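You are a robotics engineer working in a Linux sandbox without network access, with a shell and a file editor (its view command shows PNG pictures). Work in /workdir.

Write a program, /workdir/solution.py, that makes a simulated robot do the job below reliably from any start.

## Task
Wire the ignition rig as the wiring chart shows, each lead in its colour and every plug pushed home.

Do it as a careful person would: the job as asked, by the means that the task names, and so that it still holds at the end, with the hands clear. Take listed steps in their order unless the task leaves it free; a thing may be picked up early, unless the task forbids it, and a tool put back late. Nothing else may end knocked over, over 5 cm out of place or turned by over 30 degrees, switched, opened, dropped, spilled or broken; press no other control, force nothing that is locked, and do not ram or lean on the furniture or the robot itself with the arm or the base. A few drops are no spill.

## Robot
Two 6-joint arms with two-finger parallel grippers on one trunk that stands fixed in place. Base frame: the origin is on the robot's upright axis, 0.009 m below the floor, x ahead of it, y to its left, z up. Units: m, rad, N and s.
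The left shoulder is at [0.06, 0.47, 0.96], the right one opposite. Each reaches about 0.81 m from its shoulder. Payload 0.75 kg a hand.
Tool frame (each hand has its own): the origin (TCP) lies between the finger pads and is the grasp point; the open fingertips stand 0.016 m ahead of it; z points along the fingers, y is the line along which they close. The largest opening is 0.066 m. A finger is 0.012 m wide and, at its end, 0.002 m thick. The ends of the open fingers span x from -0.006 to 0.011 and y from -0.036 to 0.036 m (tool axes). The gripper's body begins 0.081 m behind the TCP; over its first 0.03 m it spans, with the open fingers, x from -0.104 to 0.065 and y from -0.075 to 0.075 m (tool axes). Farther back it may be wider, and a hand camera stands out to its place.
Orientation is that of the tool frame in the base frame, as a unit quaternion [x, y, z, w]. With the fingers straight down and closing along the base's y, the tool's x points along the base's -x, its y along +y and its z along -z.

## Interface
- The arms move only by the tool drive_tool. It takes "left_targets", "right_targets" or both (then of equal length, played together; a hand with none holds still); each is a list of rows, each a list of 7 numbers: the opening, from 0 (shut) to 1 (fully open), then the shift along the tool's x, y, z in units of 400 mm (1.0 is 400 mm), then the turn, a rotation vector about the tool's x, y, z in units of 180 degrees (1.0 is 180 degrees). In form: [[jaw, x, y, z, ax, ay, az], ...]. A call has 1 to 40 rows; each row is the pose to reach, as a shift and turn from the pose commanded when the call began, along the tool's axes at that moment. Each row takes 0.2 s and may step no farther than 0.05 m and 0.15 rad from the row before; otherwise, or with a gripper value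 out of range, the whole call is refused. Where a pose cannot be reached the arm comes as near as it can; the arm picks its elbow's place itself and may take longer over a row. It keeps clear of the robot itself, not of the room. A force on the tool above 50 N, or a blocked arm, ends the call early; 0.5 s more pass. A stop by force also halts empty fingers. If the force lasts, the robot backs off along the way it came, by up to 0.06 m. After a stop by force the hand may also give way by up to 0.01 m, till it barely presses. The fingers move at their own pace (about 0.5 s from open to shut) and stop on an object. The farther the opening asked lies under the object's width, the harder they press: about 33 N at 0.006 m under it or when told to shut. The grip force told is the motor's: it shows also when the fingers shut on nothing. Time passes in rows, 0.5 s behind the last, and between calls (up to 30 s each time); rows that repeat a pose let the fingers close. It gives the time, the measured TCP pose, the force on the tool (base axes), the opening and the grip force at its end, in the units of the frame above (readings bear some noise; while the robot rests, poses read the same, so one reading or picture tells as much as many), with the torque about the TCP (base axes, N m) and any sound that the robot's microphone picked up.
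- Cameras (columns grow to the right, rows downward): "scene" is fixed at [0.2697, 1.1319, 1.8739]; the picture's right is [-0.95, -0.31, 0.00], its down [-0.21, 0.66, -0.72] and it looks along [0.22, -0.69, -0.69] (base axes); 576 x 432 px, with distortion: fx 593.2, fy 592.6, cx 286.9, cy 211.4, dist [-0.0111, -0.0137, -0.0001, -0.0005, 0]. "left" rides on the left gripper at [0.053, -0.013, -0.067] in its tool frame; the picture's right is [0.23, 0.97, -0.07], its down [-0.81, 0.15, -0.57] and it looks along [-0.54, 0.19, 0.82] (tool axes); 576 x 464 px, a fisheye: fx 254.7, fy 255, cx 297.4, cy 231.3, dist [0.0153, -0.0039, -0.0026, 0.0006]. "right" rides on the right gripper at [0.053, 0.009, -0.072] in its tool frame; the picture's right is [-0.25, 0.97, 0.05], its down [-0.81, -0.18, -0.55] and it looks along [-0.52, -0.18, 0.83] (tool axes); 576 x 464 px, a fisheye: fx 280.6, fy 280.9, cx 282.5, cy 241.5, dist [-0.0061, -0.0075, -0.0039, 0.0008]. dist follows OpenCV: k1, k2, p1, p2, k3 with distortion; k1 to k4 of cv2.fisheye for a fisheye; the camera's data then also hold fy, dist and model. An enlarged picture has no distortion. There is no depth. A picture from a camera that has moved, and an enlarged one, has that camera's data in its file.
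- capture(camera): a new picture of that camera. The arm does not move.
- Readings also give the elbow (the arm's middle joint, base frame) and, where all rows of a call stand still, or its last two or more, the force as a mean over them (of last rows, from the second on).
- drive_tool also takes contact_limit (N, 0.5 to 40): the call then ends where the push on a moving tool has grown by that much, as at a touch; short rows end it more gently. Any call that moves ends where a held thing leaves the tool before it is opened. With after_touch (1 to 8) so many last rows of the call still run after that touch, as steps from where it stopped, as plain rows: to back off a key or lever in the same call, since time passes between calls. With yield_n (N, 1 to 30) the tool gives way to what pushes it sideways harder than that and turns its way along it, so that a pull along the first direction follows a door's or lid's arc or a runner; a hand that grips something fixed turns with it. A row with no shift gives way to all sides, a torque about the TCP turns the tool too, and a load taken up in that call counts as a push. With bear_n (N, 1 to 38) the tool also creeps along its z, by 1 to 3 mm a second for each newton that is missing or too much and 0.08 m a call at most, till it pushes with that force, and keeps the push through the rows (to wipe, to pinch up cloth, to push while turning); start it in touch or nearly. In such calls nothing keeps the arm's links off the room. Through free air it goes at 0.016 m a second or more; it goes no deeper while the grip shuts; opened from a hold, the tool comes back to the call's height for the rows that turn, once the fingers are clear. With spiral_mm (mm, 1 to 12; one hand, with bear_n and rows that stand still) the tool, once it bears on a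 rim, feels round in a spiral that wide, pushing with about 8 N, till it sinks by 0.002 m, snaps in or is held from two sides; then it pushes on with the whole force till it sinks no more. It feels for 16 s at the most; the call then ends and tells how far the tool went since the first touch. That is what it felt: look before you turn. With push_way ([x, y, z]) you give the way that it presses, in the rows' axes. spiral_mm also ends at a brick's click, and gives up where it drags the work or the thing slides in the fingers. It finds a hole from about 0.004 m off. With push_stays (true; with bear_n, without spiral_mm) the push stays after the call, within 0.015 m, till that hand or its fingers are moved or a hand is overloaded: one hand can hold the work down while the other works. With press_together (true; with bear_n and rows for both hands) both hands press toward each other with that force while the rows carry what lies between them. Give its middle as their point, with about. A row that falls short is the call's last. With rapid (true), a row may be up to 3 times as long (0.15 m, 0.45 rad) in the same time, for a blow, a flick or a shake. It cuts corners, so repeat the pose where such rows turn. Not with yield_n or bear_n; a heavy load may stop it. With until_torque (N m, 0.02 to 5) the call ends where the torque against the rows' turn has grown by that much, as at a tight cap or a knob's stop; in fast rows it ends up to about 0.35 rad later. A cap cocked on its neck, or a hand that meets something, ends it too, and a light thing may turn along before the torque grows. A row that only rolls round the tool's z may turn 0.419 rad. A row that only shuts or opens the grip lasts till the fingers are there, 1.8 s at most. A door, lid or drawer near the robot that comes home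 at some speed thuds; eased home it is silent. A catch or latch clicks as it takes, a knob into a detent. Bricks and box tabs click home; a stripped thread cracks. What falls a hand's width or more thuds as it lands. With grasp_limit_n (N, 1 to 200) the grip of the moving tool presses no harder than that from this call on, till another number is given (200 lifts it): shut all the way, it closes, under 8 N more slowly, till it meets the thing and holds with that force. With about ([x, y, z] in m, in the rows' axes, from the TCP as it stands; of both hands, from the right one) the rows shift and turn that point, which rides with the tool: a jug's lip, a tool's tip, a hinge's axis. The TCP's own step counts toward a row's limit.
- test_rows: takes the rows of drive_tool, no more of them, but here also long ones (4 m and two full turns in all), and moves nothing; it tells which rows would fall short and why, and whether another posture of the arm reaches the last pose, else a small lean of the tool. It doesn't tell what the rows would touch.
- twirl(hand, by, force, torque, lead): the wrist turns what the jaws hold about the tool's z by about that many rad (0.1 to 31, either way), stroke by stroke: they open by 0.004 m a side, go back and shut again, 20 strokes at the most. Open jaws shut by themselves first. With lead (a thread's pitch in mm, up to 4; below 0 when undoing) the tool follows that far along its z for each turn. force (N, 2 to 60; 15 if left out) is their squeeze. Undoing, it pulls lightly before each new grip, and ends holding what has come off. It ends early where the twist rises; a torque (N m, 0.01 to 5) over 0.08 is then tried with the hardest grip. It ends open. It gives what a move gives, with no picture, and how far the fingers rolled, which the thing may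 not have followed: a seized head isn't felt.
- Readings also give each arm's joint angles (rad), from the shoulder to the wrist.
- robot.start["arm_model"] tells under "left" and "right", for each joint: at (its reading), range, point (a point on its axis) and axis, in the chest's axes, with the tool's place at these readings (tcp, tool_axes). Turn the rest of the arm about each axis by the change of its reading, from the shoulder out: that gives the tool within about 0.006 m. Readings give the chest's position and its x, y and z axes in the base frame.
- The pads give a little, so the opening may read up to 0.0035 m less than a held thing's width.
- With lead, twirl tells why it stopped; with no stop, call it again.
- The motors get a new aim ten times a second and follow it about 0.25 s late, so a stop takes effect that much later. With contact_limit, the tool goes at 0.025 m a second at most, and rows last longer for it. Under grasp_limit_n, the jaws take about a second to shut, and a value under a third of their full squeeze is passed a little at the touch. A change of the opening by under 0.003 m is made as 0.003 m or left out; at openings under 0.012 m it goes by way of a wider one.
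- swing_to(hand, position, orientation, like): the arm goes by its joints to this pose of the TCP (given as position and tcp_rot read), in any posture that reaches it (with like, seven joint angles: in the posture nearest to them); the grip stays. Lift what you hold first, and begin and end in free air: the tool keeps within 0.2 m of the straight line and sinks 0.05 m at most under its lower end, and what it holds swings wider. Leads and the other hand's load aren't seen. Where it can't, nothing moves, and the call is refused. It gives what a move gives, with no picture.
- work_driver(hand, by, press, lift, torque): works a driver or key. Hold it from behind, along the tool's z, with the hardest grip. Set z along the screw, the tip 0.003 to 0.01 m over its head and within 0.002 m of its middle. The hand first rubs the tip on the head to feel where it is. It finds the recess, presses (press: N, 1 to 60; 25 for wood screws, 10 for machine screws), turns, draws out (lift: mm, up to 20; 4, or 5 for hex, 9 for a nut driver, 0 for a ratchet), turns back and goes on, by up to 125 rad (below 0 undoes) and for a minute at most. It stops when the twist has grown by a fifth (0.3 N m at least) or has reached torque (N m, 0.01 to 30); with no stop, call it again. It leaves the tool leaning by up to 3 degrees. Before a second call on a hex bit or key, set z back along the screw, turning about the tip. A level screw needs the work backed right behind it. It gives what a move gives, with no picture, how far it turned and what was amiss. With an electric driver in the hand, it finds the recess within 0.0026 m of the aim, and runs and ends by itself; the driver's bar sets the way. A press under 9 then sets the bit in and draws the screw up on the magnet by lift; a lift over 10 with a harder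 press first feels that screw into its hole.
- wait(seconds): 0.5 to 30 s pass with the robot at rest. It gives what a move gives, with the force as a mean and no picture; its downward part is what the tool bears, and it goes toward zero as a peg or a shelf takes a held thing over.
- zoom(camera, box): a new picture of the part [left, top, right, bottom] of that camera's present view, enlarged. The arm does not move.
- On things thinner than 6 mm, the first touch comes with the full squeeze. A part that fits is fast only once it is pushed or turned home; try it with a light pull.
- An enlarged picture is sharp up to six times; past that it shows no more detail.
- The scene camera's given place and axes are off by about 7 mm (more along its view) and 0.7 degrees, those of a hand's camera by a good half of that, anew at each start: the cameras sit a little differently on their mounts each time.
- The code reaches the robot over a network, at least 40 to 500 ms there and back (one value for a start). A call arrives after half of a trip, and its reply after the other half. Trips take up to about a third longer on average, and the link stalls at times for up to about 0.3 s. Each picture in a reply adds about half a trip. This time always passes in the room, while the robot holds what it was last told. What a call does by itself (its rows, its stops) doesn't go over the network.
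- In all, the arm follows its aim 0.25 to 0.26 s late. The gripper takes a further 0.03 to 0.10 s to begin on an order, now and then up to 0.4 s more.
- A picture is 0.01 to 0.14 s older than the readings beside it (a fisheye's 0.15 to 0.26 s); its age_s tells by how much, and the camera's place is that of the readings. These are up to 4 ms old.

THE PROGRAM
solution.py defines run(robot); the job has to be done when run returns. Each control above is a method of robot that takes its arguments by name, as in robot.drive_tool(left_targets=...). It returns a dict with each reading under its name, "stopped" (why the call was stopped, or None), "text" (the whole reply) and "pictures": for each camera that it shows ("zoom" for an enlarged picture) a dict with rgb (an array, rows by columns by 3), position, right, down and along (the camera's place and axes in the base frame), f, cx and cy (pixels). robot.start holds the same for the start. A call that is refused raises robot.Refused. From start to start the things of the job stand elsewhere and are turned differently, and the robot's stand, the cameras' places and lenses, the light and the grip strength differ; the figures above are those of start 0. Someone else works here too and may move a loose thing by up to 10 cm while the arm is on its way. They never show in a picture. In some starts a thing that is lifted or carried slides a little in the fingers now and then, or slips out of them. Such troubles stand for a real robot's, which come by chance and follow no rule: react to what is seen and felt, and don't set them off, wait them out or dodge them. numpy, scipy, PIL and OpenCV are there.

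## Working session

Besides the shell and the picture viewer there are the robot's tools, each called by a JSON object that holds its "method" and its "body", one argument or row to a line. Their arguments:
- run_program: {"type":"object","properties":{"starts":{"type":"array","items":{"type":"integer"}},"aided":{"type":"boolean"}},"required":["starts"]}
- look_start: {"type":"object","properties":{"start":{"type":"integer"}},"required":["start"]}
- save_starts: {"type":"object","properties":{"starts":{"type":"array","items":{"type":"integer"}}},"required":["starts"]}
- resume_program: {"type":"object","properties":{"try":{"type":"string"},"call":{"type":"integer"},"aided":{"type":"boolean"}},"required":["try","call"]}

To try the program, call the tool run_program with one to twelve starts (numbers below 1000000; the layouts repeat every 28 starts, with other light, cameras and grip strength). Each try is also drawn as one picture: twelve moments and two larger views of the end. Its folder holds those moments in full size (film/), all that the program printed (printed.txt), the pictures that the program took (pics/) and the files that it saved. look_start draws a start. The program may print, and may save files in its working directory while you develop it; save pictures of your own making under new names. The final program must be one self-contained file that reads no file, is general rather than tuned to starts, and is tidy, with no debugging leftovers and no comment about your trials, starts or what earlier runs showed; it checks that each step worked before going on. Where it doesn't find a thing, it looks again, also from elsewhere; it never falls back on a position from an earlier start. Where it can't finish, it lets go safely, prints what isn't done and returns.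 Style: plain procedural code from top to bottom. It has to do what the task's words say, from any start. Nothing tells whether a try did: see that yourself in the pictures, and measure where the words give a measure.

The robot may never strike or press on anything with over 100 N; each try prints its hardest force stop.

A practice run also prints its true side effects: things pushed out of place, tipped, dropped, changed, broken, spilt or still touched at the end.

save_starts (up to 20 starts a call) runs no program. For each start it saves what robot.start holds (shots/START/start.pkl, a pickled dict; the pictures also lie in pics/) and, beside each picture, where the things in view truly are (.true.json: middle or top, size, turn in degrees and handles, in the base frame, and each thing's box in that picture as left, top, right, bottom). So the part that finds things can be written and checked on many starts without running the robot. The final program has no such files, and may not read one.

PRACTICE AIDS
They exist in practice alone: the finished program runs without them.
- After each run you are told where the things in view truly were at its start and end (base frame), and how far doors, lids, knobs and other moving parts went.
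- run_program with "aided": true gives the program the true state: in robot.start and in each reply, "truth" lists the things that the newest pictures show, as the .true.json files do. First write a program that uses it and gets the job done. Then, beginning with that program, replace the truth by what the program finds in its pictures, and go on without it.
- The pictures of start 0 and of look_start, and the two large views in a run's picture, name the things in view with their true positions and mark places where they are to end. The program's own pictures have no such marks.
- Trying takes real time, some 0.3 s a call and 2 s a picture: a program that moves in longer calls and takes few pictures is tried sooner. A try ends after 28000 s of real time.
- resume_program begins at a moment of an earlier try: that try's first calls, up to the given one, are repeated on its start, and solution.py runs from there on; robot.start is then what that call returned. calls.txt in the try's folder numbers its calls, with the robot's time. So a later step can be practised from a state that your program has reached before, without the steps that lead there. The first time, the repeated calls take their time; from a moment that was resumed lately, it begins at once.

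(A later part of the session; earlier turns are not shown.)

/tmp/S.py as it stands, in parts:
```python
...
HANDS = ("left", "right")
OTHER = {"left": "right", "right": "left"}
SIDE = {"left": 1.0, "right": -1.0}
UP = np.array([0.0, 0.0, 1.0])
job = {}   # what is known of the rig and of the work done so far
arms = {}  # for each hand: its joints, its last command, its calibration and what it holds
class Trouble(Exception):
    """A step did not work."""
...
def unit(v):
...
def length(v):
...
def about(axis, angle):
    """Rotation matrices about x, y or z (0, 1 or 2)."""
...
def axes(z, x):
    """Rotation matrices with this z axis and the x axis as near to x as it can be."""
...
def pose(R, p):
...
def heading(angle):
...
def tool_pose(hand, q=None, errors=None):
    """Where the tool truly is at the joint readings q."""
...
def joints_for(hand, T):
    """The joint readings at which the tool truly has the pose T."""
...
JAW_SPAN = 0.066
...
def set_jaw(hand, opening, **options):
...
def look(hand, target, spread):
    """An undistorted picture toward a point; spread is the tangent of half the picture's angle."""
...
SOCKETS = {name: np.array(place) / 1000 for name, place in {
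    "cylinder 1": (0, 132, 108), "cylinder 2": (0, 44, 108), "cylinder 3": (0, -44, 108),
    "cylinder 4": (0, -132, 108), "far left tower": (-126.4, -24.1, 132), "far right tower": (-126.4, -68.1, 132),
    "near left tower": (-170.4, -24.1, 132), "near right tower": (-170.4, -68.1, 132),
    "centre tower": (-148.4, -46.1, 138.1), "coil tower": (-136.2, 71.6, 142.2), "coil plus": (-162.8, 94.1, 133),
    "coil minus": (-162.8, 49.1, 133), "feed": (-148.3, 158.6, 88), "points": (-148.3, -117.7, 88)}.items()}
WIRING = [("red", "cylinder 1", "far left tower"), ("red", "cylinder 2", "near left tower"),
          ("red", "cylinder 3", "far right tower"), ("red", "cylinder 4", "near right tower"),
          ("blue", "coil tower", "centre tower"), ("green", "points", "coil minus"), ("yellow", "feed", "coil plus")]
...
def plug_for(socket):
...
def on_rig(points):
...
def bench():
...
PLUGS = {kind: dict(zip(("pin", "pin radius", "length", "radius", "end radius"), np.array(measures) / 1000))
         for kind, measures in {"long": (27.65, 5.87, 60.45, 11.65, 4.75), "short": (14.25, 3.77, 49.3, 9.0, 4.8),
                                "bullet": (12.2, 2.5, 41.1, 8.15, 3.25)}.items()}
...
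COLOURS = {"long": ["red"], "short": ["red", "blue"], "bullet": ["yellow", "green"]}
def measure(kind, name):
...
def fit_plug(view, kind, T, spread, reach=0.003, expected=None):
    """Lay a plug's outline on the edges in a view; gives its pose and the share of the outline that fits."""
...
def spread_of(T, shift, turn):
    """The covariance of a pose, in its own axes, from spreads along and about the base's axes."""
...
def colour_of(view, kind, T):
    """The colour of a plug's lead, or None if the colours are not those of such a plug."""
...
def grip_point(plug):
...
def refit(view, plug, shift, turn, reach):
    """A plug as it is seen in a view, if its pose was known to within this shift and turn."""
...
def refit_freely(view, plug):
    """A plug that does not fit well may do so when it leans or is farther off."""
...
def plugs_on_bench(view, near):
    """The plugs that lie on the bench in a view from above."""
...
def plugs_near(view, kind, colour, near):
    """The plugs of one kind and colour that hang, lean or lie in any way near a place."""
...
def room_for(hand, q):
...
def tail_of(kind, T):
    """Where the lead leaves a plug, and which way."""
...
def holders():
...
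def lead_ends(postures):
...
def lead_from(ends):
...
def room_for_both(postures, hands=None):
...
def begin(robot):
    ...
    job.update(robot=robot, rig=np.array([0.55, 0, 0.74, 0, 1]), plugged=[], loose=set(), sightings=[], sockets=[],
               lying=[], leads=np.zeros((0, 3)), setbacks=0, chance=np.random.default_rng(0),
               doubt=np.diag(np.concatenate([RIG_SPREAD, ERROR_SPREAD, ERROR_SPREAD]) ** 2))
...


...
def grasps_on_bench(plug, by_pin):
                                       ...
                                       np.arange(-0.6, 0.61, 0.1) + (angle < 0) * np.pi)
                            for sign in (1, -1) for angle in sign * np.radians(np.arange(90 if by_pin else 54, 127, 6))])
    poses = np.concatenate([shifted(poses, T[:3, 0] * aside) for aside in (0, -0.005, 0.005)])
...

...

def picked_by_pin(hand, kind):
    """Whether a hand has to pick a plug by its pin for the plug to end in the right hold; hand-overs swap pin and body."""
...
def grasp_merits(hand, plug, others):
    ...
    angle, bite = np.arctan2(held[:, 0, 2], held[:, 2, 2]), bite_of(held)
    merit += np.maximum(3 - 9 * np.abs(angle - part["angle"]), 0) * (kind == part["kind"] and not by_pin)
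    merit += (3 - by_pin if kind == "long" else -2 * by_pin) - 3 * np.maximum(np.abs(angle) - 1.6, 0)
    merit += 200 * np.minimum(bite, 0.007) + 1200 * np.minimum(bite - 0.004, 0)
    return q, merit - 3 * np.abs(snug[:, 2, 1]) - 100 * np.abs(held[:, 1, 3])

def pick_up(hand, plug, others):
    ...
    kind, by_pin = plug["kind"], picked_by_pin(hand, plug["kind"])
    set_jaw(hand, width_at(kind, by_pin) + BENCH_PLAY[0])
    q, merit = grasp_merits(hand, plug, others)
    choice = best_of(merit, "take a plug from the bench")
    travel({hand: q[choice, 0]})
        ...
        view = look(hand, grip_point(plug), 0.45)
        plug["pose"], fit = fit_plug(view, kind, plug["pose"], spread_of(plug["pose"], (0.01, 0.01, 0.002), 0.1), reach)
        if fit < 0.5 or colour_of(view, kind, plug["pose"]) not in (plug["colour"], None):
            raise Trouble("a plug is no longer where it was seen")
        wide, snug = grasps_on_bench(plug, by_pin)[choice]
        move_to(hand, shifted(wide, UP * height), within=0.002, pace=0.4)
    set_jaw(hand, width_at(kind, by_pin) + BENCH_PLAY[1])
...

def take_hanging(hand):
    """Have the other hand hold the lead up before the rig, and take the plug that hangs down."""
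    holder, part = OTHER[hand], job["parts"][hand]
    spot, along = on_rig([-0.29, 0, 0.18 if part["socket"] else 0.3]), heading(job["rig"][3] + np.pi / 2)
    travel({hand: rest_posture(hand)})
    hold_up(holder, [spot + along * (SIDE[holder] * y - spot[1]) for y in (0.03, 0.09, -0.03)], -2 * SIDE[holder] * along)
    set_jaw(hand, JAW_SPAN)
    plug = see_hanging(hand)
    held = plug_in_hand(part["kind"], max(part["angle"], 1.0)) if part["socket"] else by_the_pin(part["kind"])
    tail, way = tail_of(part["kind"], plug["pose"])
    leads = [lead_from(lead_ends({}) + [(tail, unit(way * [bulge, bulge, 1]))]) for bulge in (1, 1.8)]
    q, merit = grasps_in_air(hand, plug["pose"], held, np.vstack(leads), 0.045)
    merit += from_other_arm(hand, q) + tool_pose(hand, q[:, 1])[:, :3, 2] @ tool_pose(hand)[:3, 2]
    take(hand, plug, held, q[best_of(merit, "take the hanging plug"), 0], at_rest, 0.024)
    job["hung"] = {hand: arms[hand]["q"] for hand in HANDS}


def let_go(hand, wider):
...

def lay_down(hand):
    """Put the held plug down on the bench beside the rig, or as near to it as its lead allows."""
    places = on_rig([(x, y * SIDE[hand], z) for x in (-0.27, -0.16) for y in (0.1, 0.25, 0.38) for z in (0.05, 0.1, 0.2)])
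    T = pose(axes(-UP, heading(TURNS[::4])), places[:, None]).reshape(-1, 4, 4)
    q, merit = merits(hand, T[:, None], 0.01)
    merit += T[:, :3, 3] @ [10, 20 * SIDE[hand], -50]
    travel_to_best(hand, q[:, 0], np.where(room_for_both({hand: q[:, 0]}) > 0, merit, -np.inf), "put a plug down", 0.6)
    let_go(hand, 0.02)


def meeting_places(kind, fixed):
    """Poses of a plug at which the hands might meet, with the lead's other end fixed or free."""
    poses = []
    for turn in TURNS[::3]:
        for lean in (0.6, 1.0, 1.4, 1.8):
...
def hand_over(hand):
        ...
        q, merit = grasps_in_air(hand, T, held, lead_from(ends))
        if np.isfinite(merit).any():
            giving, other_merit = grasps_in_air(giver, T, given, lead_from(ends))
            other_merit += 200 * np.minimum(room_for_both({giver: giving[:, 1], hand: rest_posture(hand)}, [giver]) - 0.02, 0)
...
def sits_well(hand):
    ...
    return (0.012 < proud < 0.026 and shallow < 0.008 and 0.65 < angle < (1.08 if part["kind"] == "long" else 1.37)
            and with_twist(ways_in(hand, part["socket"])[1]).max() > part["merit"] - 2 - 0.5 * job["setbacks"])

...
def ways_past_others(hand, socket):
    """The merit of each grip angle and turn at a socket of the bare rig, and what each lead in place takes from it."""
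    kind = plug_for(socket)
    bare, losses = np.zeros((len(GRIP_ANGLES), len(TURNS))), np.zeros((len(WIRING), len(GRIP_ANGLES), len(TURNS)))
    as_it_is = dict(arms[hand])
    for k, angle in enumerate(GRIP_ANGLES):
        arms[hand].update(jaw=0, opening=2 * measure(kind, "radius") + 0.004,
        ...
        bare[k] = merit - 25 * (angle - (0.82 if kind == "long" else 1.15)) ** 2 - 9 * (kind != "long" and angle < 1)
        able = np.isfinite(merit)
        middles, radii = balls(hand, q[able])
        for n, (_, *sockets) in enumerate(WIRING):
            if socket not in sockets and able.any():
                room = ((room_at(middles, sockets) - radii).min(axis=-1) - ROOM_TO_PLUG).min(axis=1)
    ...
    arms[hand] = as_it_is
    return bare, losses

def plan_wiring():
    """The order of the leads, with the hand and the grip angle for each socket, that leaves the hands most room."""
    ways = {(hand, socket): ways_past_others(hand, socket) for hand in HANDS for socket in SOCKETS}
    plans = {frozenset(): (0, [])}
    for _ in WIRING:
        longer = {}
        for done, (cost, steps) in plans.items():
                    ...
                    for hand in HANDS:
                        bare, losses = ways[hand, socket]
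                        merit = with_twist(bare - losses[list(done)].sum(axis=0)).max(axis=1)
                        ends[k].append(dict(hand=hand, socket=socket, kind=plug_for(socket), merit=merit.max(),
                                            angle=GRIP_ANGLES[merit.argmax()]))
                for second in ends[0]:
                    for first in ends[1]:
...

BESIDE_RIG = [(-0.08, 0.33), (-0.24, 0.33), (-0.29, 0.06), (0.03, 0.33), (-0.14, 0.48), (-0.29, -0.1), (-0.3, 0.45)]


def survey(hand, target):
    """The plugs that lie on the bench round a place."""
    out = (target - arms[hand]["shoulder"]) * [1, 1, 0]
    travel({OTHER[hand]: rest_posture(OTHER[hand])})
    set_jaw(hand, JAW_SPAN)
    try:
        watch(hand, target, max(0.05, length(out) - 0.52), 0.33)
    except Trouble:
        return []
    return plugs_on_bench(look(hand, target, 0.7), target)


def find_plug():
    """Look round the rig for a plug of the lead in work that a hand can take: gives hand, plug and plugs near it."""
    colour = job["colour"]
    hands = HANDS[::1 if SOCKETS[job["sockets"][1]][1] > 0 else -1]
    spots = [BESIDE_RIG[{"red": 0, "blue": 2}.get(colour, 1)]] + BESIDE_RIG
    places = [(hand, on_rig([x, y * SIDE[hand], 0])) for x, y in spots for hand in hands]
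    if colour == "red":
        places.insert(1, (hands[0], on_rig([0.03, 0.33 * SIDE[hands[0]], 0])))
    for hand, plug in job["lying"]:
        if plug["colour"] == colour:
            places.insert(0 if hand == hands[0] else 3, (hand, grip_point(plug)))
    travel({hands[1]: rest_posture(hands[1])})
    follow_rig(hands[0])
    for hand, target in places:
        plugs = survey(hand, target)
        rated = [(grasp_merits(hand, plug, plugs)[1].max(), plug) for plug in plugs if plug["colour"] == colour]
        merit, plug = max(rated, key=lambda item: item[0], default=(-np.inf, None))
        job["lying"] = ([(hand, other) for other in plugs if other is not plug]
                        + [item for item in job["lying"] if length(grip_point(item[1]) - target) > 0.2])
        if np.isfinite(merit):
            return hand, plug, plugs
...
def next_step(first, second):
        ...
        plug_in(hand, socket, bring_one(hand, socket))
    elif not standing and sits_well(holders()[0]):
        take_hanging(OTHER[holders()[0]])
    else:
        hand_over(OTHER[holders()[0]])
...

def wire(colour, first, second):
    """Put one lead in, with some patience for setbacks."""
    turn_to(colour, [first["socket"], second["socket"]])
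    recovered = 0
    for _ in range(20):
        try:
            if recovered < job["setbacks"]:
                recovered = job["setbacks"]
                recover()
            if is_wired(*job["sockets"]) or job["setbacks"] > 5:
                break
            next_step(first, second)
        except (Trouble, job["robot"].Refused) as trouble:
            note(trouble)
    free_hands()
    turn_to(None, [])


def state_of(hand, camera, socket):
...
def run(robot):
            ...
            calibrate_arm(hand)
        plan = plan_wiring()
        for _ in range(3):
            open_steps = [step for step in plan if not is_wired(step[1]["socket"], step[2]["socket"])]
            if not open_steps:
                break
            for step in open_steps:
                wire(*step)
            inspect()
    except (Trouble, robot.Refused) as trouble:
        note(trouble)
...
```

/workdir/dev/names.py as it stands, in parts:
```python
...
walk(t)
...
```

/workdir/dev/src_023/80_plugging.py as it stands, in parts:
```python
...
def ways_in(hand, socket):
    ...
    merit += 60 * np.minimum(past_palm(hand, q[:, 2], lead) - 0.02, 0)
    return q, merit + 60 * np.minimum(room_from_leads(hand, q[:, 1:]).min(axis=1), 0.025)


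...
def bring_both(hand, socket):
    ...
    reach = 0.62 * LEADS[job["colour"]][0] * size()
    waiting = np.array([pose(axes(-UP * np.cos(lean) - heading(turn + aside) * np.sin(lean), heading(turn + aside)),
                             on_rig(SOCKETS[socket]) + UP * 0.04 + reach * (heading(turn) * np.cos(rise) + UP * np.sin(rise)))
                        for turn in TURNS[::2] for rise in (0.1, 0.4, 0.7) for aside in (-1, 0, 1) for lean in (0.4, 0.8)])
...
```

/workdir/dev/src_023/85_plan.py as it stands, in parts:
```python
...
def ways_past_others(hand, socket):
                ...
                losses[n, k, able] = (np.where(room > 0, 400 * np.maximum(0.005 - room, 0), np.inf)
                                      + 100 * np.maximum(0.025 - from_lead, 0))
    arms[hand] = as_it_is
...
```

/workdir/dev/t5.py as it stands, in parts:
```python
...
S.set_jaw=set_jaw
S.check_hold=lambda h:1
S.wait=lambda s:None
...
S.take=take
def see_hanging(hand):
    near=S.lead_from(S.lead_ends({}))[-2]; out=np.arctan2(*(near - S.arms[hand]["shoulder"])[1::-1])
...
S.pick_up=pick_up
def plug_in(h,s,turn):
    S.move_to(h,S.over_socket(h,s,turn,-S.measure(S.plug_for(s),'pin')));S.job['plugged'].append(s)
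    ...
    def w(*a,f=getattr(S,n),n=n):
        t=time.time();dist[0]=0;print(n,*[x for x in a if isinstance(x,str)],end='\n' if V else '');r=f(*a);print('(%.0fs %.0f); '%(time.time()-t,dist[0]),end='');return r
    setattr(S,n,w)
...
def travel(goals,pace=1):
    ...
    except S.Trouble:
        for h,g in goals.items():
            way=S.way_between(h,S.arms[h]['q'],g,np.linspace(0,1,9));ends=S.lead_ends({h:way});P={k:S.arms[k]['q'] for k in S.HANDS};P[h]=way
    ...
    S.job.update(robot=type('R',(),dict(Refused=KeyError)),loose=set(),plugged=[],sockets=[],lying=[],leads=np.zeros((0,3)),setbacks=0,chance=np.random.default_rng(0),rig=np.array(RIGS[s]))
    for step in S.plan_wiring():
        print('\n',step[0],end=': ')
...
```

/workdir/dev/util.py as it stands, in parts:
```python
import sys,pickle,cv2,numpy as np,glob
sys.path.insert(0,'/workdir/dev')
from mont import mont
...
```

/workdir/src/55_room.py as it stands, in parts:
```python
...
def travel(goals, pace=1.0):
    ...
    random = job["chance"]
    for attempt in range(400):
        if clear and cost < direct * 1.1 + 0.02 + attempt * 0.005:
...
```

```bash
cd /workdir/dev && cat > /tmp/p7.py <<'E'
import sys;sys.path.insert(0,'/workdir/dev')
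from ed import *
put('picked_by_pin','''def is_wrong_end(kind):
    """A red lead has to hang from its long plug; the short one only serves to lay it where that can be taken."""
    return job["colour"] == "red" and kind == "short"


def picked_by_pin(hand, kind):
    """Whether a hand has to pick a plug by its pin for the plug to end in the right hold; hand-overs swap pin and body."""
    own, other = job["parts"][hand], job["parts"][OTHER[hand]]
    return not is_wrong_end(kind) and (not own["socket"] if kind == own["kind"] else bool(other["socket"]))
''')
sub('70_handling','''    merit += np.maximum(3 - 9 * np.abs(angle - part["angle"]), 0) * (kind == part["kind"] and not by_pin)
    merit += (3 - by_pin if kind == "long" else -2 * by_pin) - 3 * np.maximum(np.abs(angle) - 1.6, 0)
    merit += 200 * np.minimum(bite, 0.007) + 1200 * np.minimum(bite - 0.004, 0)
''','''    if is_wrong_end(kind):
        merit -= 3.5
    elif by_pin:
        merit -= 1 if kind == "long" else 2
    elif kind == part["kind"]:
        merit += np.maximum(3 - 9 * np.abs(angle - part["angle"]), 0)
    merit += 200 * np.minimum(bite, 0.007) + 1200 * np.minimum(bite - 0.004, 0) - 3 * np.maximum(np.abs(angle) - 1.6, 0)
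    merit += 5 * plug["fit"] - 2 * sum(length(grip_point(plug) - place) < 0.016 for place in job["tried"])
''')
sub('70_handling','np.arange(90 if by_pin else 54, 127, 6)','np.arange(90 if by_pin else 42, 127, 6)')
sub('70_handling','''    set_jaw(hand, width_at(kind, by_pin) + BENCH_PLAY[0])
    q, merit = grasp_merits(hand, plug, others)
''','''    travel({OTHER[hand]: rest_posture(OTHER[hand])})
    set_jaw(hand, width_at(kind, by_pin) + BENCH_PLAY[0])
    q, merit = grasp_merits(hand, plug, others)
    job["tried"].append(grip_point(plug))
''')
sub('70_handling','''        plug["pose"], fit = fit_plug(view, kind, plug["pose"], spread_of(plug["pose"], (0.01, 0.01, 0.002), 0.1), reach)
        if fit < 0.5 or colour_of(view, kind, plug["pose"]) not in (plug["colour"], None):
            raise Trouble("a plug is no longer where it was seen")
        wide, snug = grasps_on_bench(plug, by_pin)[choice]
''','''        plug = refit_freely(view, refit(view, plug, (0.01, 0.01, 0.003), 0.1, reach))
        wide, snug = grasps_on_bench(plug, by_pin)[choice]
        if (plug["fit"] < 0.5 or colour_of(view, kind, plug["pose"]) not in (plug["colour"], None)
                or room_for(hand, joints_for(hand, wide)) < -0.012):
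            raise Trouble("a plug is no longer where it was seen")
''')
put('take_hanging','''def take_hanging(hand):
    """Have the other hand hold the lead up before the rig, and take the plug that hangs down."""
    holder, part = OTHER[hand], job["parts"][hand]
    spot, along = on_rig([-0.29, 0, 0.18]), heading(job["rig"][3] + np.pi / 2)
    facing = about(2, (0, 1.3, -1.3)[job["setbacks"] % 3]) @ along * SIDE[hand]
    travel({hand: rest_posture(hand)})
    hold_up(holder, [spot + along * (SIDE[holder] * y - spot[1]) for y in (0.03, 0.09, -0.03)], 2 * facing)
    set_jaw(hand, JAW_SPAN)
    plug = see_hanging(hand)
    held = plug_in_hand(part["kind"], max(part["angle"], 1.0))
    tail, way = tail_of(part["kind"], plug["pose"])
    leads = [lead_from(lead_ends({}) + [(tail, unit(way * [bulge, bulge, 1]))]) for bulge in (1, 1.8)]
    q, merit = grasps_in_air(hand, plug["pose"], held, np.vstack(leads), 0.045)
    merit += from_other_arm(hand, q) + tool_pose(hand, q[:, 1])[:, :3, 2] @ tool_pose(hand)[:3, 2]
    take(hand, plug, held, q[best_of(merit, "take the hanging plug"), 0], at_rest, 0.024)
    job["hung"] = {hand: arms[hand]["q"] for hand in HANDS}
''')
put('lay_down','''def lay_down(hand):
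    """Lay the held lead out on the bench beside the rig; if it is plugged in, put it down as near as it allows."""
    holds, far_end = arms[hand]["holds"], on_rig([-0.02, 0.31 * SIDE[hand], 0.1])
    places = [(x, y, z) for x in (-0.24, -0.16) for y in (0.1, 0.25, 0.4) for z in (0.04, 0.1, 0.2)]
    if len(lead_ends({})) == 1:
        hold_up(hand, [far_end - heading(job["rig"][3]) * by for by in (0, 0.04, 0.08)])
        places = [(x, 0.4, z) for x in (-0.24, -0.2) for z in (0.03, 0.045, 0.06)]
    T = pose(axes(-UP, heading(TURNS[::3])), on_rig(np.array(places) * [1, SIDE[hand], 1])[:, None]).reshape(-1, 4, 4)
    q, merit = merits(hand, T[:, None], 0.005)
    tail, way = tail_of(holds["kind"], T @ holds["pose"])
    merit += T[:, :3, 3] @ [-10, 20 * SIDE[hand], -80] + 2 * np.sum(way * unit(far_end - tail), axis=1)
    travel_to_best(hand, q[:, 0], np.where(room_for_both({hand: q[:, 0]}) > 0.003, merit, -np.inf), "put a plug down", 0.5)
    let_go(hand, 0.02)
''')
sub('60_setup','lying=[], leads','lying=[], tried=[], leads')
sub('70_handling','''        if np.isfinite(merit).any():
            giving, other_merit''','''        if fixed and not by_pin:
            merit -= 0.7 * length(q[:, 1] - job["parts"][hand]["posture"])
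        if np.isfinite(merit).any():
            giving, other_merit''')
sub('90_main','''BESIDE_RIG = [(-0.08, 0.33), (-0.24, 0.33), (-0.29, 0.06), (0.03, 0.33), (-0.14, 0.48), (-0.29, -0.1), (-0.3, 0.45)]
''','''# Where the left hand looks for leads, in the rig's frame; the right hand's places mirror these.
LOOKOUTS = np.array([(-0.06, 0.33, 0), (-0.24, 0.33, 0), (-0.29, 0.06, 0), (0.05, 0.33, 0), (-0.14, 0.48, 0),
                     (-0.2, 0.1, 0.06), (-0.03, 0.13, 0.08), (-0.2, -0.08, 0.06), (-0.3, 0.45, 0), (-0.1, 0.3, 0.04)])
''')
put('survey','''def survey(hand, target):
    """The plugs that lie round a place; above the bench, only those of the lead in work."""
    out = (target - arms[hand]["shoulder"]) * [1, 1, 0]
    travel({OTHER[hand]: rest_posture(OTHER[hand])})
    set_jaw(hand, JAW_SPAN)
    try:
        watch(hand, target, max(0.05, length(out) - 0.52), 0.33)
    except Trouble:
        return []
    if target[2] < bench() + 0.03:
        return plugs_on_bench(look(hand, target, 0.7), target)
    view = look(hand, target, 0.55)
    return [plug for kind in PLUGS if job["colour"] in COLOURS[kind] for plug in plugs_near(view, kind, job["colour"], target)]
''')
put('find_plug','''def find_plug():
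    """Look round the rig for a plug of the lead in work that a hand can take: gives hand, plug and plugs near it."""
    colour = job["colour"]
    hands = HANDS[::1 if SOCKETS[job["sockets"][1]][1] > 0 else -1]
    travel({hands[1]: rest_posture(hands[1])})
    follow_rig(hands[0])
    for hand in hands:
        known = [grip_point(plug) for seer, plug in job["lying"] if seer == hand and plug["colour"] == colour]
        lookouts = np.roll(LOOKOUTS, -{"red": 0, "blue": 2}.get(colour, 1), axis=0)
        for target in known[:1] + list(on_rig(lookouts * [1, SIDE[hand], 1])):
            plugs = survey(hand, target)
            rated = [(grasp_merits(taker, plug, plugs)[1].max() - 1.5 * (taker != hand), taker, plug)
                     for plug in plugs if plug["colour"] == colour for taker in HANDS]
            merit, taker, plug = max(rated, key=lambda item: item[0], default=(-np.inf, None, None))
            job["lying"] = ([(hand, other) for other in plugs if other is not plug and not is_wrong_end(other["kind"])]
                            + [item for item in job["lying"] if length(grip_point(item[1]) - target) > 0.2])
            if merit > -6:
                return taker, plug, plugs
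    raise Trouble("no %s lead was found" % colour)
''')
sub('90_main','''    elif not standing and sits_well(holders()[0]):
        take_hanging(OTHER[holders()[0]])
''','''    elif not standing and is_wrong_end(arms[holders()[0]]["holds"]["kind"]):
        lay_down(holders()[0])
    elif not standing and job["parts"][OTHER[holders()[0]]]["socket"] and sits_well(holders()[0]):
        take_hanging(OTHER[holders()[0]])
''')
put('wire','''def wire(colour, first, second):
    """Try to put one lead in, with some patience for setbacks, and more once a plug of it is in."""
    turn_to(colour, [first["socket"], second["socket"]])
    recovered = 0
    for _ in range(20):
        try:
            if recovered < job["setbacks"] < 9:
                recovered = job["setbacks"]
                recover()
            if is_wired(*job["sockets"]) or job["setbacks"] > (6 if is_wired(first["socket"]) else 3):
                break
            next_step(first, second)
        except (Trouble, job["robot"].Refused) as trouble:
            note(trouble)
    free_hands()
    turn_to(None, [])
    return is_wired(first["socket"], second["socket"])
''')
sub('90_main','''        plan = plan_wiring()
        for _ in range(3):
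            open_steps = [step for step in plan if not is_wired(step[1]["socket"], step[2]["socket"])]
            if not open_steps:
                break
            for step in open_steps:
                wire(*step)
            inspect()
''','''        for attempts in (3, 2, 2, 1):
            if is_wired(*SOCKETS):
                break
            for step in plan_wiring():
                for _ in range(attempts):
                    if wire(*step):
                        break
            inspect()
''')
sub('80_plugging','- 2 - 0.5 * job["setbacks"]','- 2 - job["setbacks"]')
sub('85_plan','''    """The merit of each grip angle and turn at a socket of the bare rig, and what each lead in place takes from it."""''',
 '''    """The posture and merit of each grip angle and turn at a socket, and what each lead yet to come takes from that."""''')
sub('85_plan','''    as_it_is = dict(arms[hand])
''','''    as_it_is, postures = dict(arms[hand]), []
''')
sub('85_plan','''        able = np.isfinite(merit)
''','''        postures.append(q[:, 0])
        able = np.isfinite(merit)
''')
sub('85_plan','if socket not in sockets and able.any():','if socket not in sockets and not is_wired(*sockets) and able.any():')
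sub('85_plan','return bare, losses','return np.array(postures), bare, losses')
sub('85_plan','''    ways = {(hand, socket): ways_past_others(hand, socket) for hand in HANDS for socket in SOCKETS}
    plans = {frozenset(): (0, [])}
    for _ in WIRING:
''','''    wired = frozenset(n for n, (_, *sockets) in enumerate(WIRING) if is_wired(*sockets))
    standing, job["plugged"] = job["plugged"], [socket for n in wired for socket in WIRING[n][1:]]
    turn_to(None, [])
    ways = {(hand, socket): ways_past_others(hand, socket) for hand in HANDS for socket in SOCKETS if socket not in job["plugged"]}
    job["plugged"] = standing
    plans = {wired: (0, [])}
    for _ in range(len(WIRING) - len(wired)):
''')
sub('85_plan','''                        bare, losses = ways[hand, socket]
                        merit = with_twist(bare - losses[list(done)].sum(axis=0)).max(axis=1)
                        ends[k].append(dict(hand=hand, socket=socket, kind=plug_for(socket), merit=merit.max(),
                                            angle=GRIP_ANGLES[merit.argmax()]))
''','''                        postures, bare, losses = ways[hand, socket]
                        merit = with_twist(bare - losses[list(done)].sum(axis=0))
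                        best = np.unravel_index(merit.argmax(), merit.shape)
                        ends[k].append(dict(hand=hand, socket=socket, kind=plug_for(socket), merit=merit[best],
                                            angle=GRIP_ANGLES[best[0]], posture=postures[best]))
''')
sub('85_plan','"""The order of the leads, with','"""The order of the open leads, with')
E
python3 /tmp/p7.py && python3 names.py; cat > t6.py <<'E'
# plans with clearances (mm): rig/plugs, leads
from util import *
S=source()
r=recs('023_start4','mark')[0]
RIGS=pickle.load(open('rigs.pkl','rb'))
ab=lambda n:n[-1] if 'cyl' in n else ''.join(w[0] for w in n.split()) if 'tower' in n else n.split()[-1][:3]
for s in range(int(sys.argv[1]),int(sys.argv[2])):
    restore(S,r);S.job.update(rig=np.array(RIGS[s]),tried=[])
    for h in S.HANDS: S.arms[h]['q']=S.rest_posture(h)
    out=[]
    for c,*ends in S.plan_wiring():
        S.turn_to(c,[e['socket'] for e in ends]);o=[]
        for e in ends:
            h=e['hand'];keep=dict(S.arms[h]);S.arms[h].update(jaw=0,opening=2*S.measure(e['kind'],'radius')+.004,holds=dict(kind=e['kind'],pose=S.plug_in_hand(e['kind'],e['angle'])))
            q,m=S.ways_in(h,e['socket']);k=S.with_twist(m).argmax()
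            L=S.room_from_leads(h,q[k,1:]).min()*1e3;rm=S.room_for(h,q[k,2])*1e3
            o.append('%s%s%s'%(h[0].upper(),ab(e['socket']),'(%.0f,%.0f,m%.0f)'%(rm,L,e['merit']) if L<5 or e['merit']<1.5 else ''))
            S.arms[h]=keep;S.job['plugged'].append(e['socket'])
        out.append('-'.join(o))
    print(s,' '.join(out),flush=True)
E
export OMP_NUM_THREADS=1; time (python3 t6.py 0 14 >/tmp/a & python3 t6.py 14 28 > /tmp/b; wait); cat /tmp/a /tmp/b
```

```text
unused ['run'] lines 2075
0 Rnlt-L2 Rflt-L1 Rct-Lct Rfrt-R3 Lnrt-R4 Lplu-Lfee Lmin-Rpoi
1 Rfrt-L3 Rflt-L1 Rct-Lct Lnrt-R4 Rplu-Lfee Lnlt-L2(7,-16,m1) Lmin-Rpoi
2 Rnlt-L2 Rflt-L1 Rct-Lct Rfrt-R3 Rnrt-R4 Rplu-Lfee Lmin-Rpoi
3 Rfrt-L3 Rflt-L1 Rct-Lct Lnrt-R4 Rplu-Lfee Lnlt-L2(7,-22,m0) Lmin-Rpoi
4 Rfrt-L3 Lflt-L1 Rct-Lct Rnrt-R4 Lnlt-L2(7,-17,m1) Lplu-Lfee Lmin-Rpoi
5 Rnlt-L2 Rflt-L1 Rct-Lct Rfrt-R3 Rnrt-R4 Rplu-Lfee Lmin-Rpoi
6 Rnlt-L2 Rflt-L1 Rct-Lct Rfrt-R3 Rnrt-R4 Rplu-Lfee Lmin-Rpoi
7 Lnlt-R2 Rflt-L1 Rct-Lct Rfrt-R3 Rnrt-R4 Rplu-Lfee Lmin-Rpoi
8 Lnlt-R2 Rflt-L1 Rct-Lct Rfrt-R3 Rnrt-R4 Rplu-Lfee Lmin-Rpoi
9 Rnlt-L2 Rflt-L1 Rct-Lct Rfrt-R3 Rnrt-R4 Rplu-Lfee Lmin-Rpoi
10 Lnlt-R2 Rflt-L1 Rct-Lct Rfrt-R3 Rnrt-R4 Rplu-Lfee Lmin-Rpoi
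11 Rnlt-L2 Rflt-L1 Rct-Lct Rfrt-R3 Rnrt-R4 Lmin-Rpoi Rplu-Lfee
12 Rnlt-L2 Rflt-L1 Rct-Lct Rfrt-R3 Rnrt-R4 Rplu-Lfee Lmin-Rpoi
13 Rnlt-L2 Rflt-L1 Rct-Lct Rfrt-R3 Rnrt-R4 Rplu-Lfee Lmin-Rpoi
14 Rnlt-L2 Rflt-L1 Rct-Lct Rfrt-R3 Rnrt-R4 Rplu-Lfee Lmin-Rpoi
15 Rnlt-L2 Rflt-L1 Rct-Lct Rfrt-R3 Rnrt-R4 Rplu-Lfee Lmin-Rpoi
16 Rnlt-L2 Rflt-L1 Rct-Lct Rfrt-R3 Rnrt-R4 Rplu-Lfee Lmin-Rpoi
17 Rnlt-L2 Rflt-L1 Rct-Lct Rfrt-R3 Rnrt-R4 Rplu-Lfee Lmin-Rpoi
18 Rnlt-L2 Rflt-L1 Rct-Lct Rfrt-R3 Rnrt-R4 Rplu-Lfee Lmin-Rpoi
19 Rnlt-L2 Rflt-L1 Rct-Lct Rfrt-R3 Rnrt-R4 Rplu-Lfee Lmin-Rpoi
20 Rnlt-L2 Rflt-L1 Rct-Lct Rfrt-R3 Rnrt-R4 Rplu(7,10,m1)-Lfee Lmin-Rpoi
21 Rnlt-L2 Rflt-L1 Rct-Lct Rfrt-R3 Rnrt-R4 Rplu-Lfee Lmin-Rpoi
22 Lflt-L1 Rct-Lct Lnrt-L4 Rfrt(5,10,m1)-L3 Lnlt-L2(7,-15,m1) Lplu-Lfee Lmin-Rpoi
23 Lnlt-R2 Rflt-L1 Rct-Lct Rfrt-R3 Rnrt-R4 Rplu-Lfee Lmin-Rpoi
24 Rnlt-L2 Rflt-L1 Rct-Lct Rfrt-R3 Rnrt-R4 Rplu-Lfee Lmin-Rpoi
25 Rnlt-L2 Rflt-L1 Rct-Lct Rfrt-R3 Rnrt-R4 Rplu-Lfee Lmin-Rpoi
26 Rflt-R1 Rct-Lct Rnlt-R2 Rfrt-R3 Rnrt-R4 Lmin-Rpoi Rplu-Lfee
27 Lnlt-R2 Rflt-L1 Rct-Lct Rfrt-R3 Rnrt-R4 Rplu-Lfee Lmin-Rpoi
real	1m47.998s
user	3m27.484s
sys	0m3.912s
```

```bash
cd /workdir/dev && python3 - <<'E'
from ed import *
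sub('85_plan','''+ 100 * np.maximum(0.025 - from_lead, 0))''','''+ 100 * np.maximum(0.025 - from_lead, 0) + 250 * np.maximum(-from_lead, 0))''')
sub('80_plugging','''    return q, merit + 60 * np.minimum(room_from_leads(hand, q[:, 1:]).min(axis=1), 0.025)
''','''    from_leads = room_from_leads(hand, q[:, 1:]).min(axis=1)
    return q, merit + 60 * np.minimum(from_leads, 0.025) + 250 * np.minimum(from_leads, 0)
''')
E
sed -i 's/for s in range(int(sys.argv\[1\]),int(sys.argv\[2\])):/for s in map(int,sys.argv[1].split(",")):/; s/if L<5 or e\[.merit.\]<1.5/if L<12 or e["merit"]<2.5/' t6.py && export OMP_NUM_THREADS=1 && (python3 t6.py 1,3 & python3 t6.py 4,22; wait)
```

```text
1 Rfrt-L3 Rnlt-L2 Lflt(5,6,m-2)-L1 Rct(1,7,m-2)-Lct Rnrt(5,10,m3)-R4 Rplu(7,14,m1)-Lfee Lmin-Rpoi
4 Rfrt-L3 Rnlt-L2 Lflt(4,3,m1)-L1 Rct(2,9,m-0)-Lct Rnrt-R4 Lplu-Lfee Lmin-Rpoi
3 Rnlt-L2 Rflt-L1 Rct(3,12,m3)-Lct Rfrt(4,10,m3)-R3(7,24,m-1) Rnrt-R4 Rplu(7,15,m2)-Lfee Lmin-Rpoi
22 Rfrt-L3 Lnlt-L2 Lflt(1,4,m-1)-L1 Lct(4,10,m1)-Lct Rnrt-L4(7,19,m-0) Lplu-Lfee Lmin-Rpoi
```

```bash
cd /workdir/dev && python3 - <<'E'
s=open('t5.py').read()
a=s.index('def see_hanging');b=s.index('def plug_in(')
s=s[:a]+'''S.look=lambda *a:None
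S.follow_rig=lambda h:S.watch(h,S.on_rig([-.07,0,.1]),.16,.32,S.heading(0))
def plugs_near(v,kind,colour,near):
    return [dict(kind=kind,pose=S.pose(S.axes([*rng.normal(0,.45 if colour=='red' else .1,2),-1],[0,1,0]),near-S.UP*.03+rng.normal(0,.025,3)))] if S.holders() else []
S.plugs_near=plugs_near;S.at_rest=lambda h,p,r:p
S.refit=lambda v,p,*a:p;S.refit_freely=lambda v,p:p;S.colour_of=lambda *a:None
LY=[]
def mk(kind,colour,lead,x,y,head):
    way=S.heading(head+S.job['rig'][3]);LY.append(dict(kind=kind,colour=colour,lead=lead,fit=.95,pose=S.pose(S.axes(way,S.UP),S.on_rig([x,y,S.PLUGS[kind]['radius']])+way*.035)))
def scatter():
    LY.clear()
    for sd in (1,-1):
        for k,x in enumerate((-.07,.045)):
            a=-sd*1.57+rng.normal(0,.4);mk('long','red',(sd,k),x,.29*sd,a);mk('short','red',(sd,k),x-.05,.29*sd,a)
        for x in (-.19,-.27): mk('bullet','yellow' if sd>0 else 'green',sd,x,.28*sd,-sd*1.57+rng.normal(0,.4))
        mk('short','blue',0,-.28,.13*sd,sd*1.57+rng.normal(0,.3))
S.plugs_on_bench=lambda v,t:[p for p in LY if S.length(S.grip_point(p)-t)<.19]
def close_on(h,kind,T):
    held=np.linalg.inv(S.tool_pose(h))@T;held=S.pose(S.axes(held[:3,2]*[1,0,1],[0,1,0]),held[:3,3]*[1,0,1]);bp=S.is_by_pin(kind,held)
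    S.arms[h].update(jaw=0,opening=S.width_at(kind,bp)-.002,holds=dict(kind=kind,pose=held,by_pin=bp))
    p=min(LY,key=lambda p:S.length(p['pose'][:3,3]-T[:3,3]));LY[:]=[o for o in LY if o['lead']!=p['lead']];print('[%s%s %.0f]'%(kind,' pin'*int(bp),1e3*S.bite_of(held)),end='')
S.close_on=close_on
_ld=S.lay_down
def lay_down(h):
    kind=S.arms[h]['holds']['kind'];_ld(h);sd=S.SIDE[h];k=rng.random();c=S.job['colour']
    mk(kind,c,k,-.24,.4*sd,2.7*sd);mk({'short':'long','long':'short'}[kind] if c=='red' else kind,c,k,-.06,.33*sd,-.4*sd+rng.normal(0,.6))
S.lay_down=lay_down
'''+s[b:]
s=s.replace("S.check_hold=lambda h:1","S.check_hold=lambda *h:1").replace("lying=[],","lying=[],tried=[],").replace("    for step in S.plan_wiring():","    scatter()\n    for step in S.plan_wiring():")
s=s.replace("print(n,*[x for x in a if isinstance(x,str)]","print(n[:8],*[x[0].upper() for x in a[:1] if isinstance(x,str)]").replace("'(%.0fs %.0f); '%(time.time()-t,dist[0])","'(%.0f); '%dist[0]")
open('t5.py','w').write(s)
E
export OMP_NUM_THREADS=1; time (python3 t5.py 2,22,7 >/tmp/a 2>&1 & python3 t5.py 9,1,26 > /tmp/b 2>&1; wait); cat /tmp/a /tmp/b
```

```text
START 2

 red: pick_up L[long pin 8](4); hand_ove R(4); take_han L(7); bring_bo L(4); bring_on R(1); 
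 red: pick_up L[long 7](2); take_han R(7); bring_bo R(4); bring_on L(1); 
 blue: pick_up L[short 9](4); take_han R(6); bring_bo R(3); bring_on L(2); 
 red: pick_up R[long 8](3); hand_ove L(5); take_han R(10); bring_bo R(7); hand_ove R(2); bring_on R(2); 
 red: pick_up R[long 11](2); hand_ove L(6); take_han R(11); bring_bo R(3); hand_ove R(6); bring_on R(1); 
 yellow: pick_up L[bullet 8](2); take_han R(8); bring_bo R(7); bring_on L(2); 
 green: pick_up R[bullet 7](3); take_han L(5); bring_bo L(6); bring_on R(3); 
START 22

 red: pick_up R[short 9](2); lay_down R(3); pick_up R[short 6](2); lay_down R(3); pick_up R[long pin 5](3); hand_ove L(3); take_han R(8); bring_bo R(3); bring_on L(1); 
 red: pick_up L[long 8](3); hand_ove R(6); take_han L(8); bring_bo L(5); hand_ove L(6); bring_on L(1); 
 red: pick_up L[long 9](3); hand_ove R(6); take_han L(8); bring_bo L
  FAIL bring_both left [ 1.5  0.7  1.2 -1.1  1.2  1.3] [ 0.4 -0.1  2.3  1.8  0.4 -2.1] [[0.29, -0.08, 0.94], [0.41, 0.22, 0.96]] room [48 48 48 48 48 48 37 33 43] arms [131 115 102 134 178 229 272 306 329] unw [-16   6  21  24  16   3 -10 -20 -25] palm [ 48  25  -5 -10  20  48  62  64  64]

  FAIL bring_both right [0.8 0.1 1.2 1.1 1.4 1.3] [ 1.4  0.8  0.8 -0.4  0.8  0.6] [[0.25, -0.06, 1.26], [0.24, 0.2, 1.0]] room [48 48 48 48 48 48 48 48 48] arms [131 100  75  59  60  44  20  11 -14] unw [134 118  99  78  55  33  14  -2 -12] palm [99 99 99 99 93 75 61 49 38]
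Setback: no clear way was found for the arms.
bring_bo L(8); hand_ove L(4); bring_on L(1); 
 blue: pick_up L[short 9](3); hand_ove R(5); take_han L(9); bring_bo L(3); hand_ove L(4); bring_on L(1); 
 red: pick_up R[short 9](4); lay_down R(3); pick_up R[short 9](4); lay_down R(3); pick_up R[short 9](4); lay_down R(3); pick_up R[short 9](4); lay_down R(3); pick_up R[short 9](4); lay_down R(3); pick_up R[short 9](4); lay_down R(3); pick_up R[long pin 8](2); take_han L(5); bring_bo LSetback: there is no room to bring a lead to the rig.
bring_bo LSetback: there is no room to bring a lead to the rig.
bring_bo LSetback: there is no room to bring a lead to the rig.
bring_bo LSetback: there is no room to bring a lead to the rig.
let_hang(0); lay_down R(3); 
 yellow: pick_up L[bullet 7](4); hand_ove R(5); take_han L(10); bring_bo L(3); hand_ove L(5); bring_on L(2); 
 green: pick_up R[bullet 8](2); take_han L(7); bring_bo L(3); bring_on R(2); 
START 7

 red: pick_up L[long pin 8](2); hand_ove R(5); take_han L(8); bring_bo L(3); bring_on R(1); 
 red: pick_up L[long 7](3); take_han R(10); bring_bo R(4); bring_on L(1); 
 blue: pick_up L[short 8](4); take_han R(5); bring_bo R
  FAIL bring_both right [ 1.5  0.8  1.2 -1.3  1.2  1.8] [ 0.4  0.3  2.   1.5  0.8 -2.1] [[0.3, 0.07, 0.92], [0.43, -0.14, 0.95]] room [32 48 48 48 48 39 32 41 48] arms [ 41  23 -34 -21  42  72 117 156 189] unw [-29  -8  17  33  33  18  -2 -20 -31] palm [64 29 -9 -3 22 54 68 69 69]

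  FAIL bring_both left [ 1.3  0.6  0.9 -1.2  1.8 -1.3] [ 1.   0.6  0.9  0.2  1.2 -0.5] [[0.37, 0.08, 1.15], [0.34, -0.05, 1.0]] room [48 48 48 48 48 48 48 48 48] arms [41 39 29 22 19 20 26 36 45] unw [150 139 124 106  87  67  48  32  21] palm [71 72 72 71 71 69 65 60 46]
Setback: no clear way was found for the arms.
bring_bo R(7); bring_on L(2); 
 red: pick_up R[long 8](3); hand_ove L(5); take_han R(11); bring_bo R(6); hand_ove R(6); bring_on R(1); 
 red: pick_up R[long 8](3); hand_ove L(6); take_han R(8); bring_bo R(4); hand_ove R(6); bring_on R(2); 
 yellow: pick_up L[bullet 7](3); take_han R(9); bring_bo R(9); bring_on L(2); 
 green: pick_up R[bullet 6](5); hand_ove L(4); hand_ove R(1); take_han L(6); bring_bo L(7); bring_on R(4); 
START 9

 red: pick_up L[long 10](4); take_han R(6); bring_bo R(3); bring_on L(0); 
 red: pick_up L[long 9](3); take_han R(8); bring_bo R(8); bring_on L(1); 
 blue: pick_up L[short 7](4); take_han R(5); bring_bo R(2); bring_on L(2); 
 red: pick_up R[long 8](2); hand_ove L(5); take_han R(10); bring_bo R(8); hand_ove R(5); bring_on R(1); 
 red: pick_up R[long 8](2); hand_ove L(5); take_han R(11); bring_bo R(3); hand_ove R(4); bring_on R(2); 
 yellow: pick_up L[bullet 6](3); hand_ove R(5); hand_ove L(1); take_han R(9); bring_bo R(8); bring_on L(2); 
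 green: pick_up R[bullet 7](3); take_han L(8); bring_bo L(8); bring_on R(1); 
START 1

 red: pick_up R[long pin 8](3); hand_ove L(4); take_han R(8); bring_bo R(3); bring_on L(1); 
 red: pick_up L[long 8](3); hand_ove R(5); take_han L(10); bring_bo L(5); hand_ove L(4); bring_on L(1); 
 blue: pick_up L[short 8](4); take_han R(4); bring_bo R(8); bring_on L(2); 
 red: pick_up R[long 5](2); hand_ove L(6); hand_ove R(2); take_han L(12); bring_bo L(9); bring_on R(1); 
 red: pick_up L[long 8](2); hand_ove R(6); take_han L(11); bring_bo L(4); hand_ove L(6); bring_on L(2); 
 yellow: pick_up L[bullet 7](3); take_han R(8); bring_bo R(8); bring_on L(1); 
 green: pick_up R[bullet 8](3); take_han L(6); bring_bo L(7); bring_on R(1); 
START 26

 red: pick_up L[long pin 8](2); take_han R(4); bring_bo R(4); hand_ove R(4); bring_on R(1); 
 blue: pick_up R[short 8](6); take_han L(4); bring_bo R(5); bring_on L(1); 
 red: pick_up L[short 5](2); lay_down L(3); pick_up L[short 8](4); lay_down L(3); pick_up L[long pin 8](4); take_han R(6); bring_bo R(4); hand_ove R(5); bring_on R(1); 
 red: pick_up R[long 8](3); hand_ove L(5); take_han R(9); bring_bo R(8); hand_ove R(2); bring_on R(2); 
 red: pick_up R[long 8](2); hand_ove L(6); take_han R(9); bring_bo R(4); hand_ove R(4); bring_on R(2); 
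 green: pick_up R[bullet 8](4); take_han L(8); bring_bo L(8); bring_on R(1); 
 yellow: pick_up L[bullet 8](2); take_han R(10); bring_bo R(6); bring_on L(2); 
real	4m4.025s
user	7m4.326s
sys	0m33.002s
```

```bash
cd /workdir/dev && python3 - <<'E'
from ed import *
sub('70_handling','merit -= 3.5\n','merit -= 7\n')
sub('90_main','if merit > -6:','if merit > -10:')
sub('70_handling','on_rig([-0.02, 0.31 * SIDE[hand], 0.1])','on_rig([-0.04, 0.31 * SIDE[hand], 0.1])')
sub('70_handling','''"put a plug down", 0.5)
''','''"put a plug down", 0.5)
    if is_wrong_end(holds["kind"]):
        job["tried"].append(tool_pose(hand)[:3, 3])
''')
sub('70_handling','sum(length(grip_point(plug) - place) < 0.016 for place','sum(length((grip_point(plug) - place)[:2]) < 0.016 for place')
sub('70_handling','''    merit += from_other_arm(hand, q) + tool_pose(hand, q[:, 1])[:, :3, 2] @ tool_pose(hand)[:3, 2]
''','''    merit += from_other_arm(hand, q) - 0.35 * length(q[:, 1] - part["posture"])
''')
sub('55_room','for attempt in range(400):','for attempt in range(900):')
sub('80_plugging','''    waiting = np.array([pose(axes(-UP * np.cos(lean) - heading(turn + aside) * np.sin(lean), heading(turn + aside)),
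''','''    pin_side = np.sign(arms[other]["holds"]["pose"][0, 2])
    waiting = np.array([pose(axes(-UP * np.cos(lean) - heading(turn + aside) * np.sin(lean), pin_side * heading(turn + aside)),
''')
E
sed -i "s/        for h,g in goals.items():/        for h,g in goals.items() if V else ():/" t5.py
export OMP_NUM_THREADS=1; time (python3 t5.py 22,7 >/tmp/a 2>&1 & python3 t5.py 3,26 > /tmp/b 2>&1; wait); cat /tmp/a /tmp/b | sed 's/pick_up/pk/g; s/hand_ove/ho/g; s/take_han/th/g; s/bring_bo/bb/g; s/bring_on/b1/g'
```

```text
START 22

 red: pk R[long pin 8](2); ho L(4); th R(7); bb R(4); b1 L(1); 
 red: pk L[long 8](3); ho R(6); th L(9); bb L(5); ho L(6); b1 L(1); 
 red: pk L[long 8](3); ho R(6); th L(11); bb L(7); ho L(4); b1 L(2); 
 blue: pk L[short 9](3); ho R(5); th L(11); bb L(7); ho L(4); b1 L(1); 
 red: pk R[short 5](2); lay_down R(3); pk R[long pin 8](6); th L(6); bb L(4); ho L(4); b1 L(1); 
 yellow: pk L[bullet 7](4); ho R(5); th L(9); bb L(8); ho L(5); b1 L(2); 
 green: pk R[bullet 8](3); th L(8); bb L(3); b1 R(2); 
START 7

 red: pk L[long pin 8](2); ho R(5); th L(9); bb L(3); b1 R(1); 
 red: pk L[long 7](2); th R(8); bb R(4); b1 L(1); 
 blue: pk L[short 8](4); th R(7); bb R(4); b1 L(2); 
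 red: pk R[long 8](3); ho L(5); th R(12); bb R(6); ho R(6); b1 R(2); 
 red: pk R[long 8](3); ho L(6); th R(10); bb R(5); ho R(6); b1 R(2); 
 yellow: pk L[bullet 7](3); th R(12); bb R(3); b1 L(2); 
 green: pk R[bullet 7](3); th L(5); bb L(8); b1 R(4); 
START 3

 red: pk L[long 12](3); th R(9); bb R(3); b1 L(1); 
 red: pk L[long 12](3); th R(9); bb R(8); b1 L(1); 
 blue: pk L[short 9](4); th R(4); bb R(2); b1 L(2); 
 red: pk R[long 8](2); ho L(5); th R(8); bb R(4); ho R(5); b1 R(2); 
 red: pk R[long 8](2); ho L(5); th R(11); bb R(3); ho R(5); b1 R(2); 
 yellow: pk L[bullet 8](4); th R(6); bb R(8); b1 L(1); 
 green: pk R[bullet 8](3); th L(8); bb L(8); b1 R(3); 
START 26

 red: pk L[long pin 8](3); th R(5); bb R(4); ho R(4); b1 R(1); 
 blue: pk R[short 8](6); th L(7); bb RSetback: no clear way was found for the arms.
bb RSetback: no clear way was found for the arms.
bb RSetback: no clear way was found for the arms.
bb RSetback: no clear way was found for the arms.
let_hang(0); lay_down R(4); 
 red: pk L[short 5](2); lay_down L(3); pk L[long pin 8](3); th R(6); bb R(4); ho R(6); b1 R(1); 
 red: pk R[long 8](3); ho L(5); th R(11); bb R(4); ho R(2); b1 R(3); 
 red: pk R[long 11](2); ho L(6); th R(12); bb R(4); ho R(4); b1 R(2); 
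 green: pk R[bullet 8](3); th L(8); bb L(4); b1 R(1); 
 yellow: pk L[bullet 8](2); th R(8); bb R(2); b1 L(2); 
real	2m58.230s
user	5m23.115s
sys	0m20.807s
```

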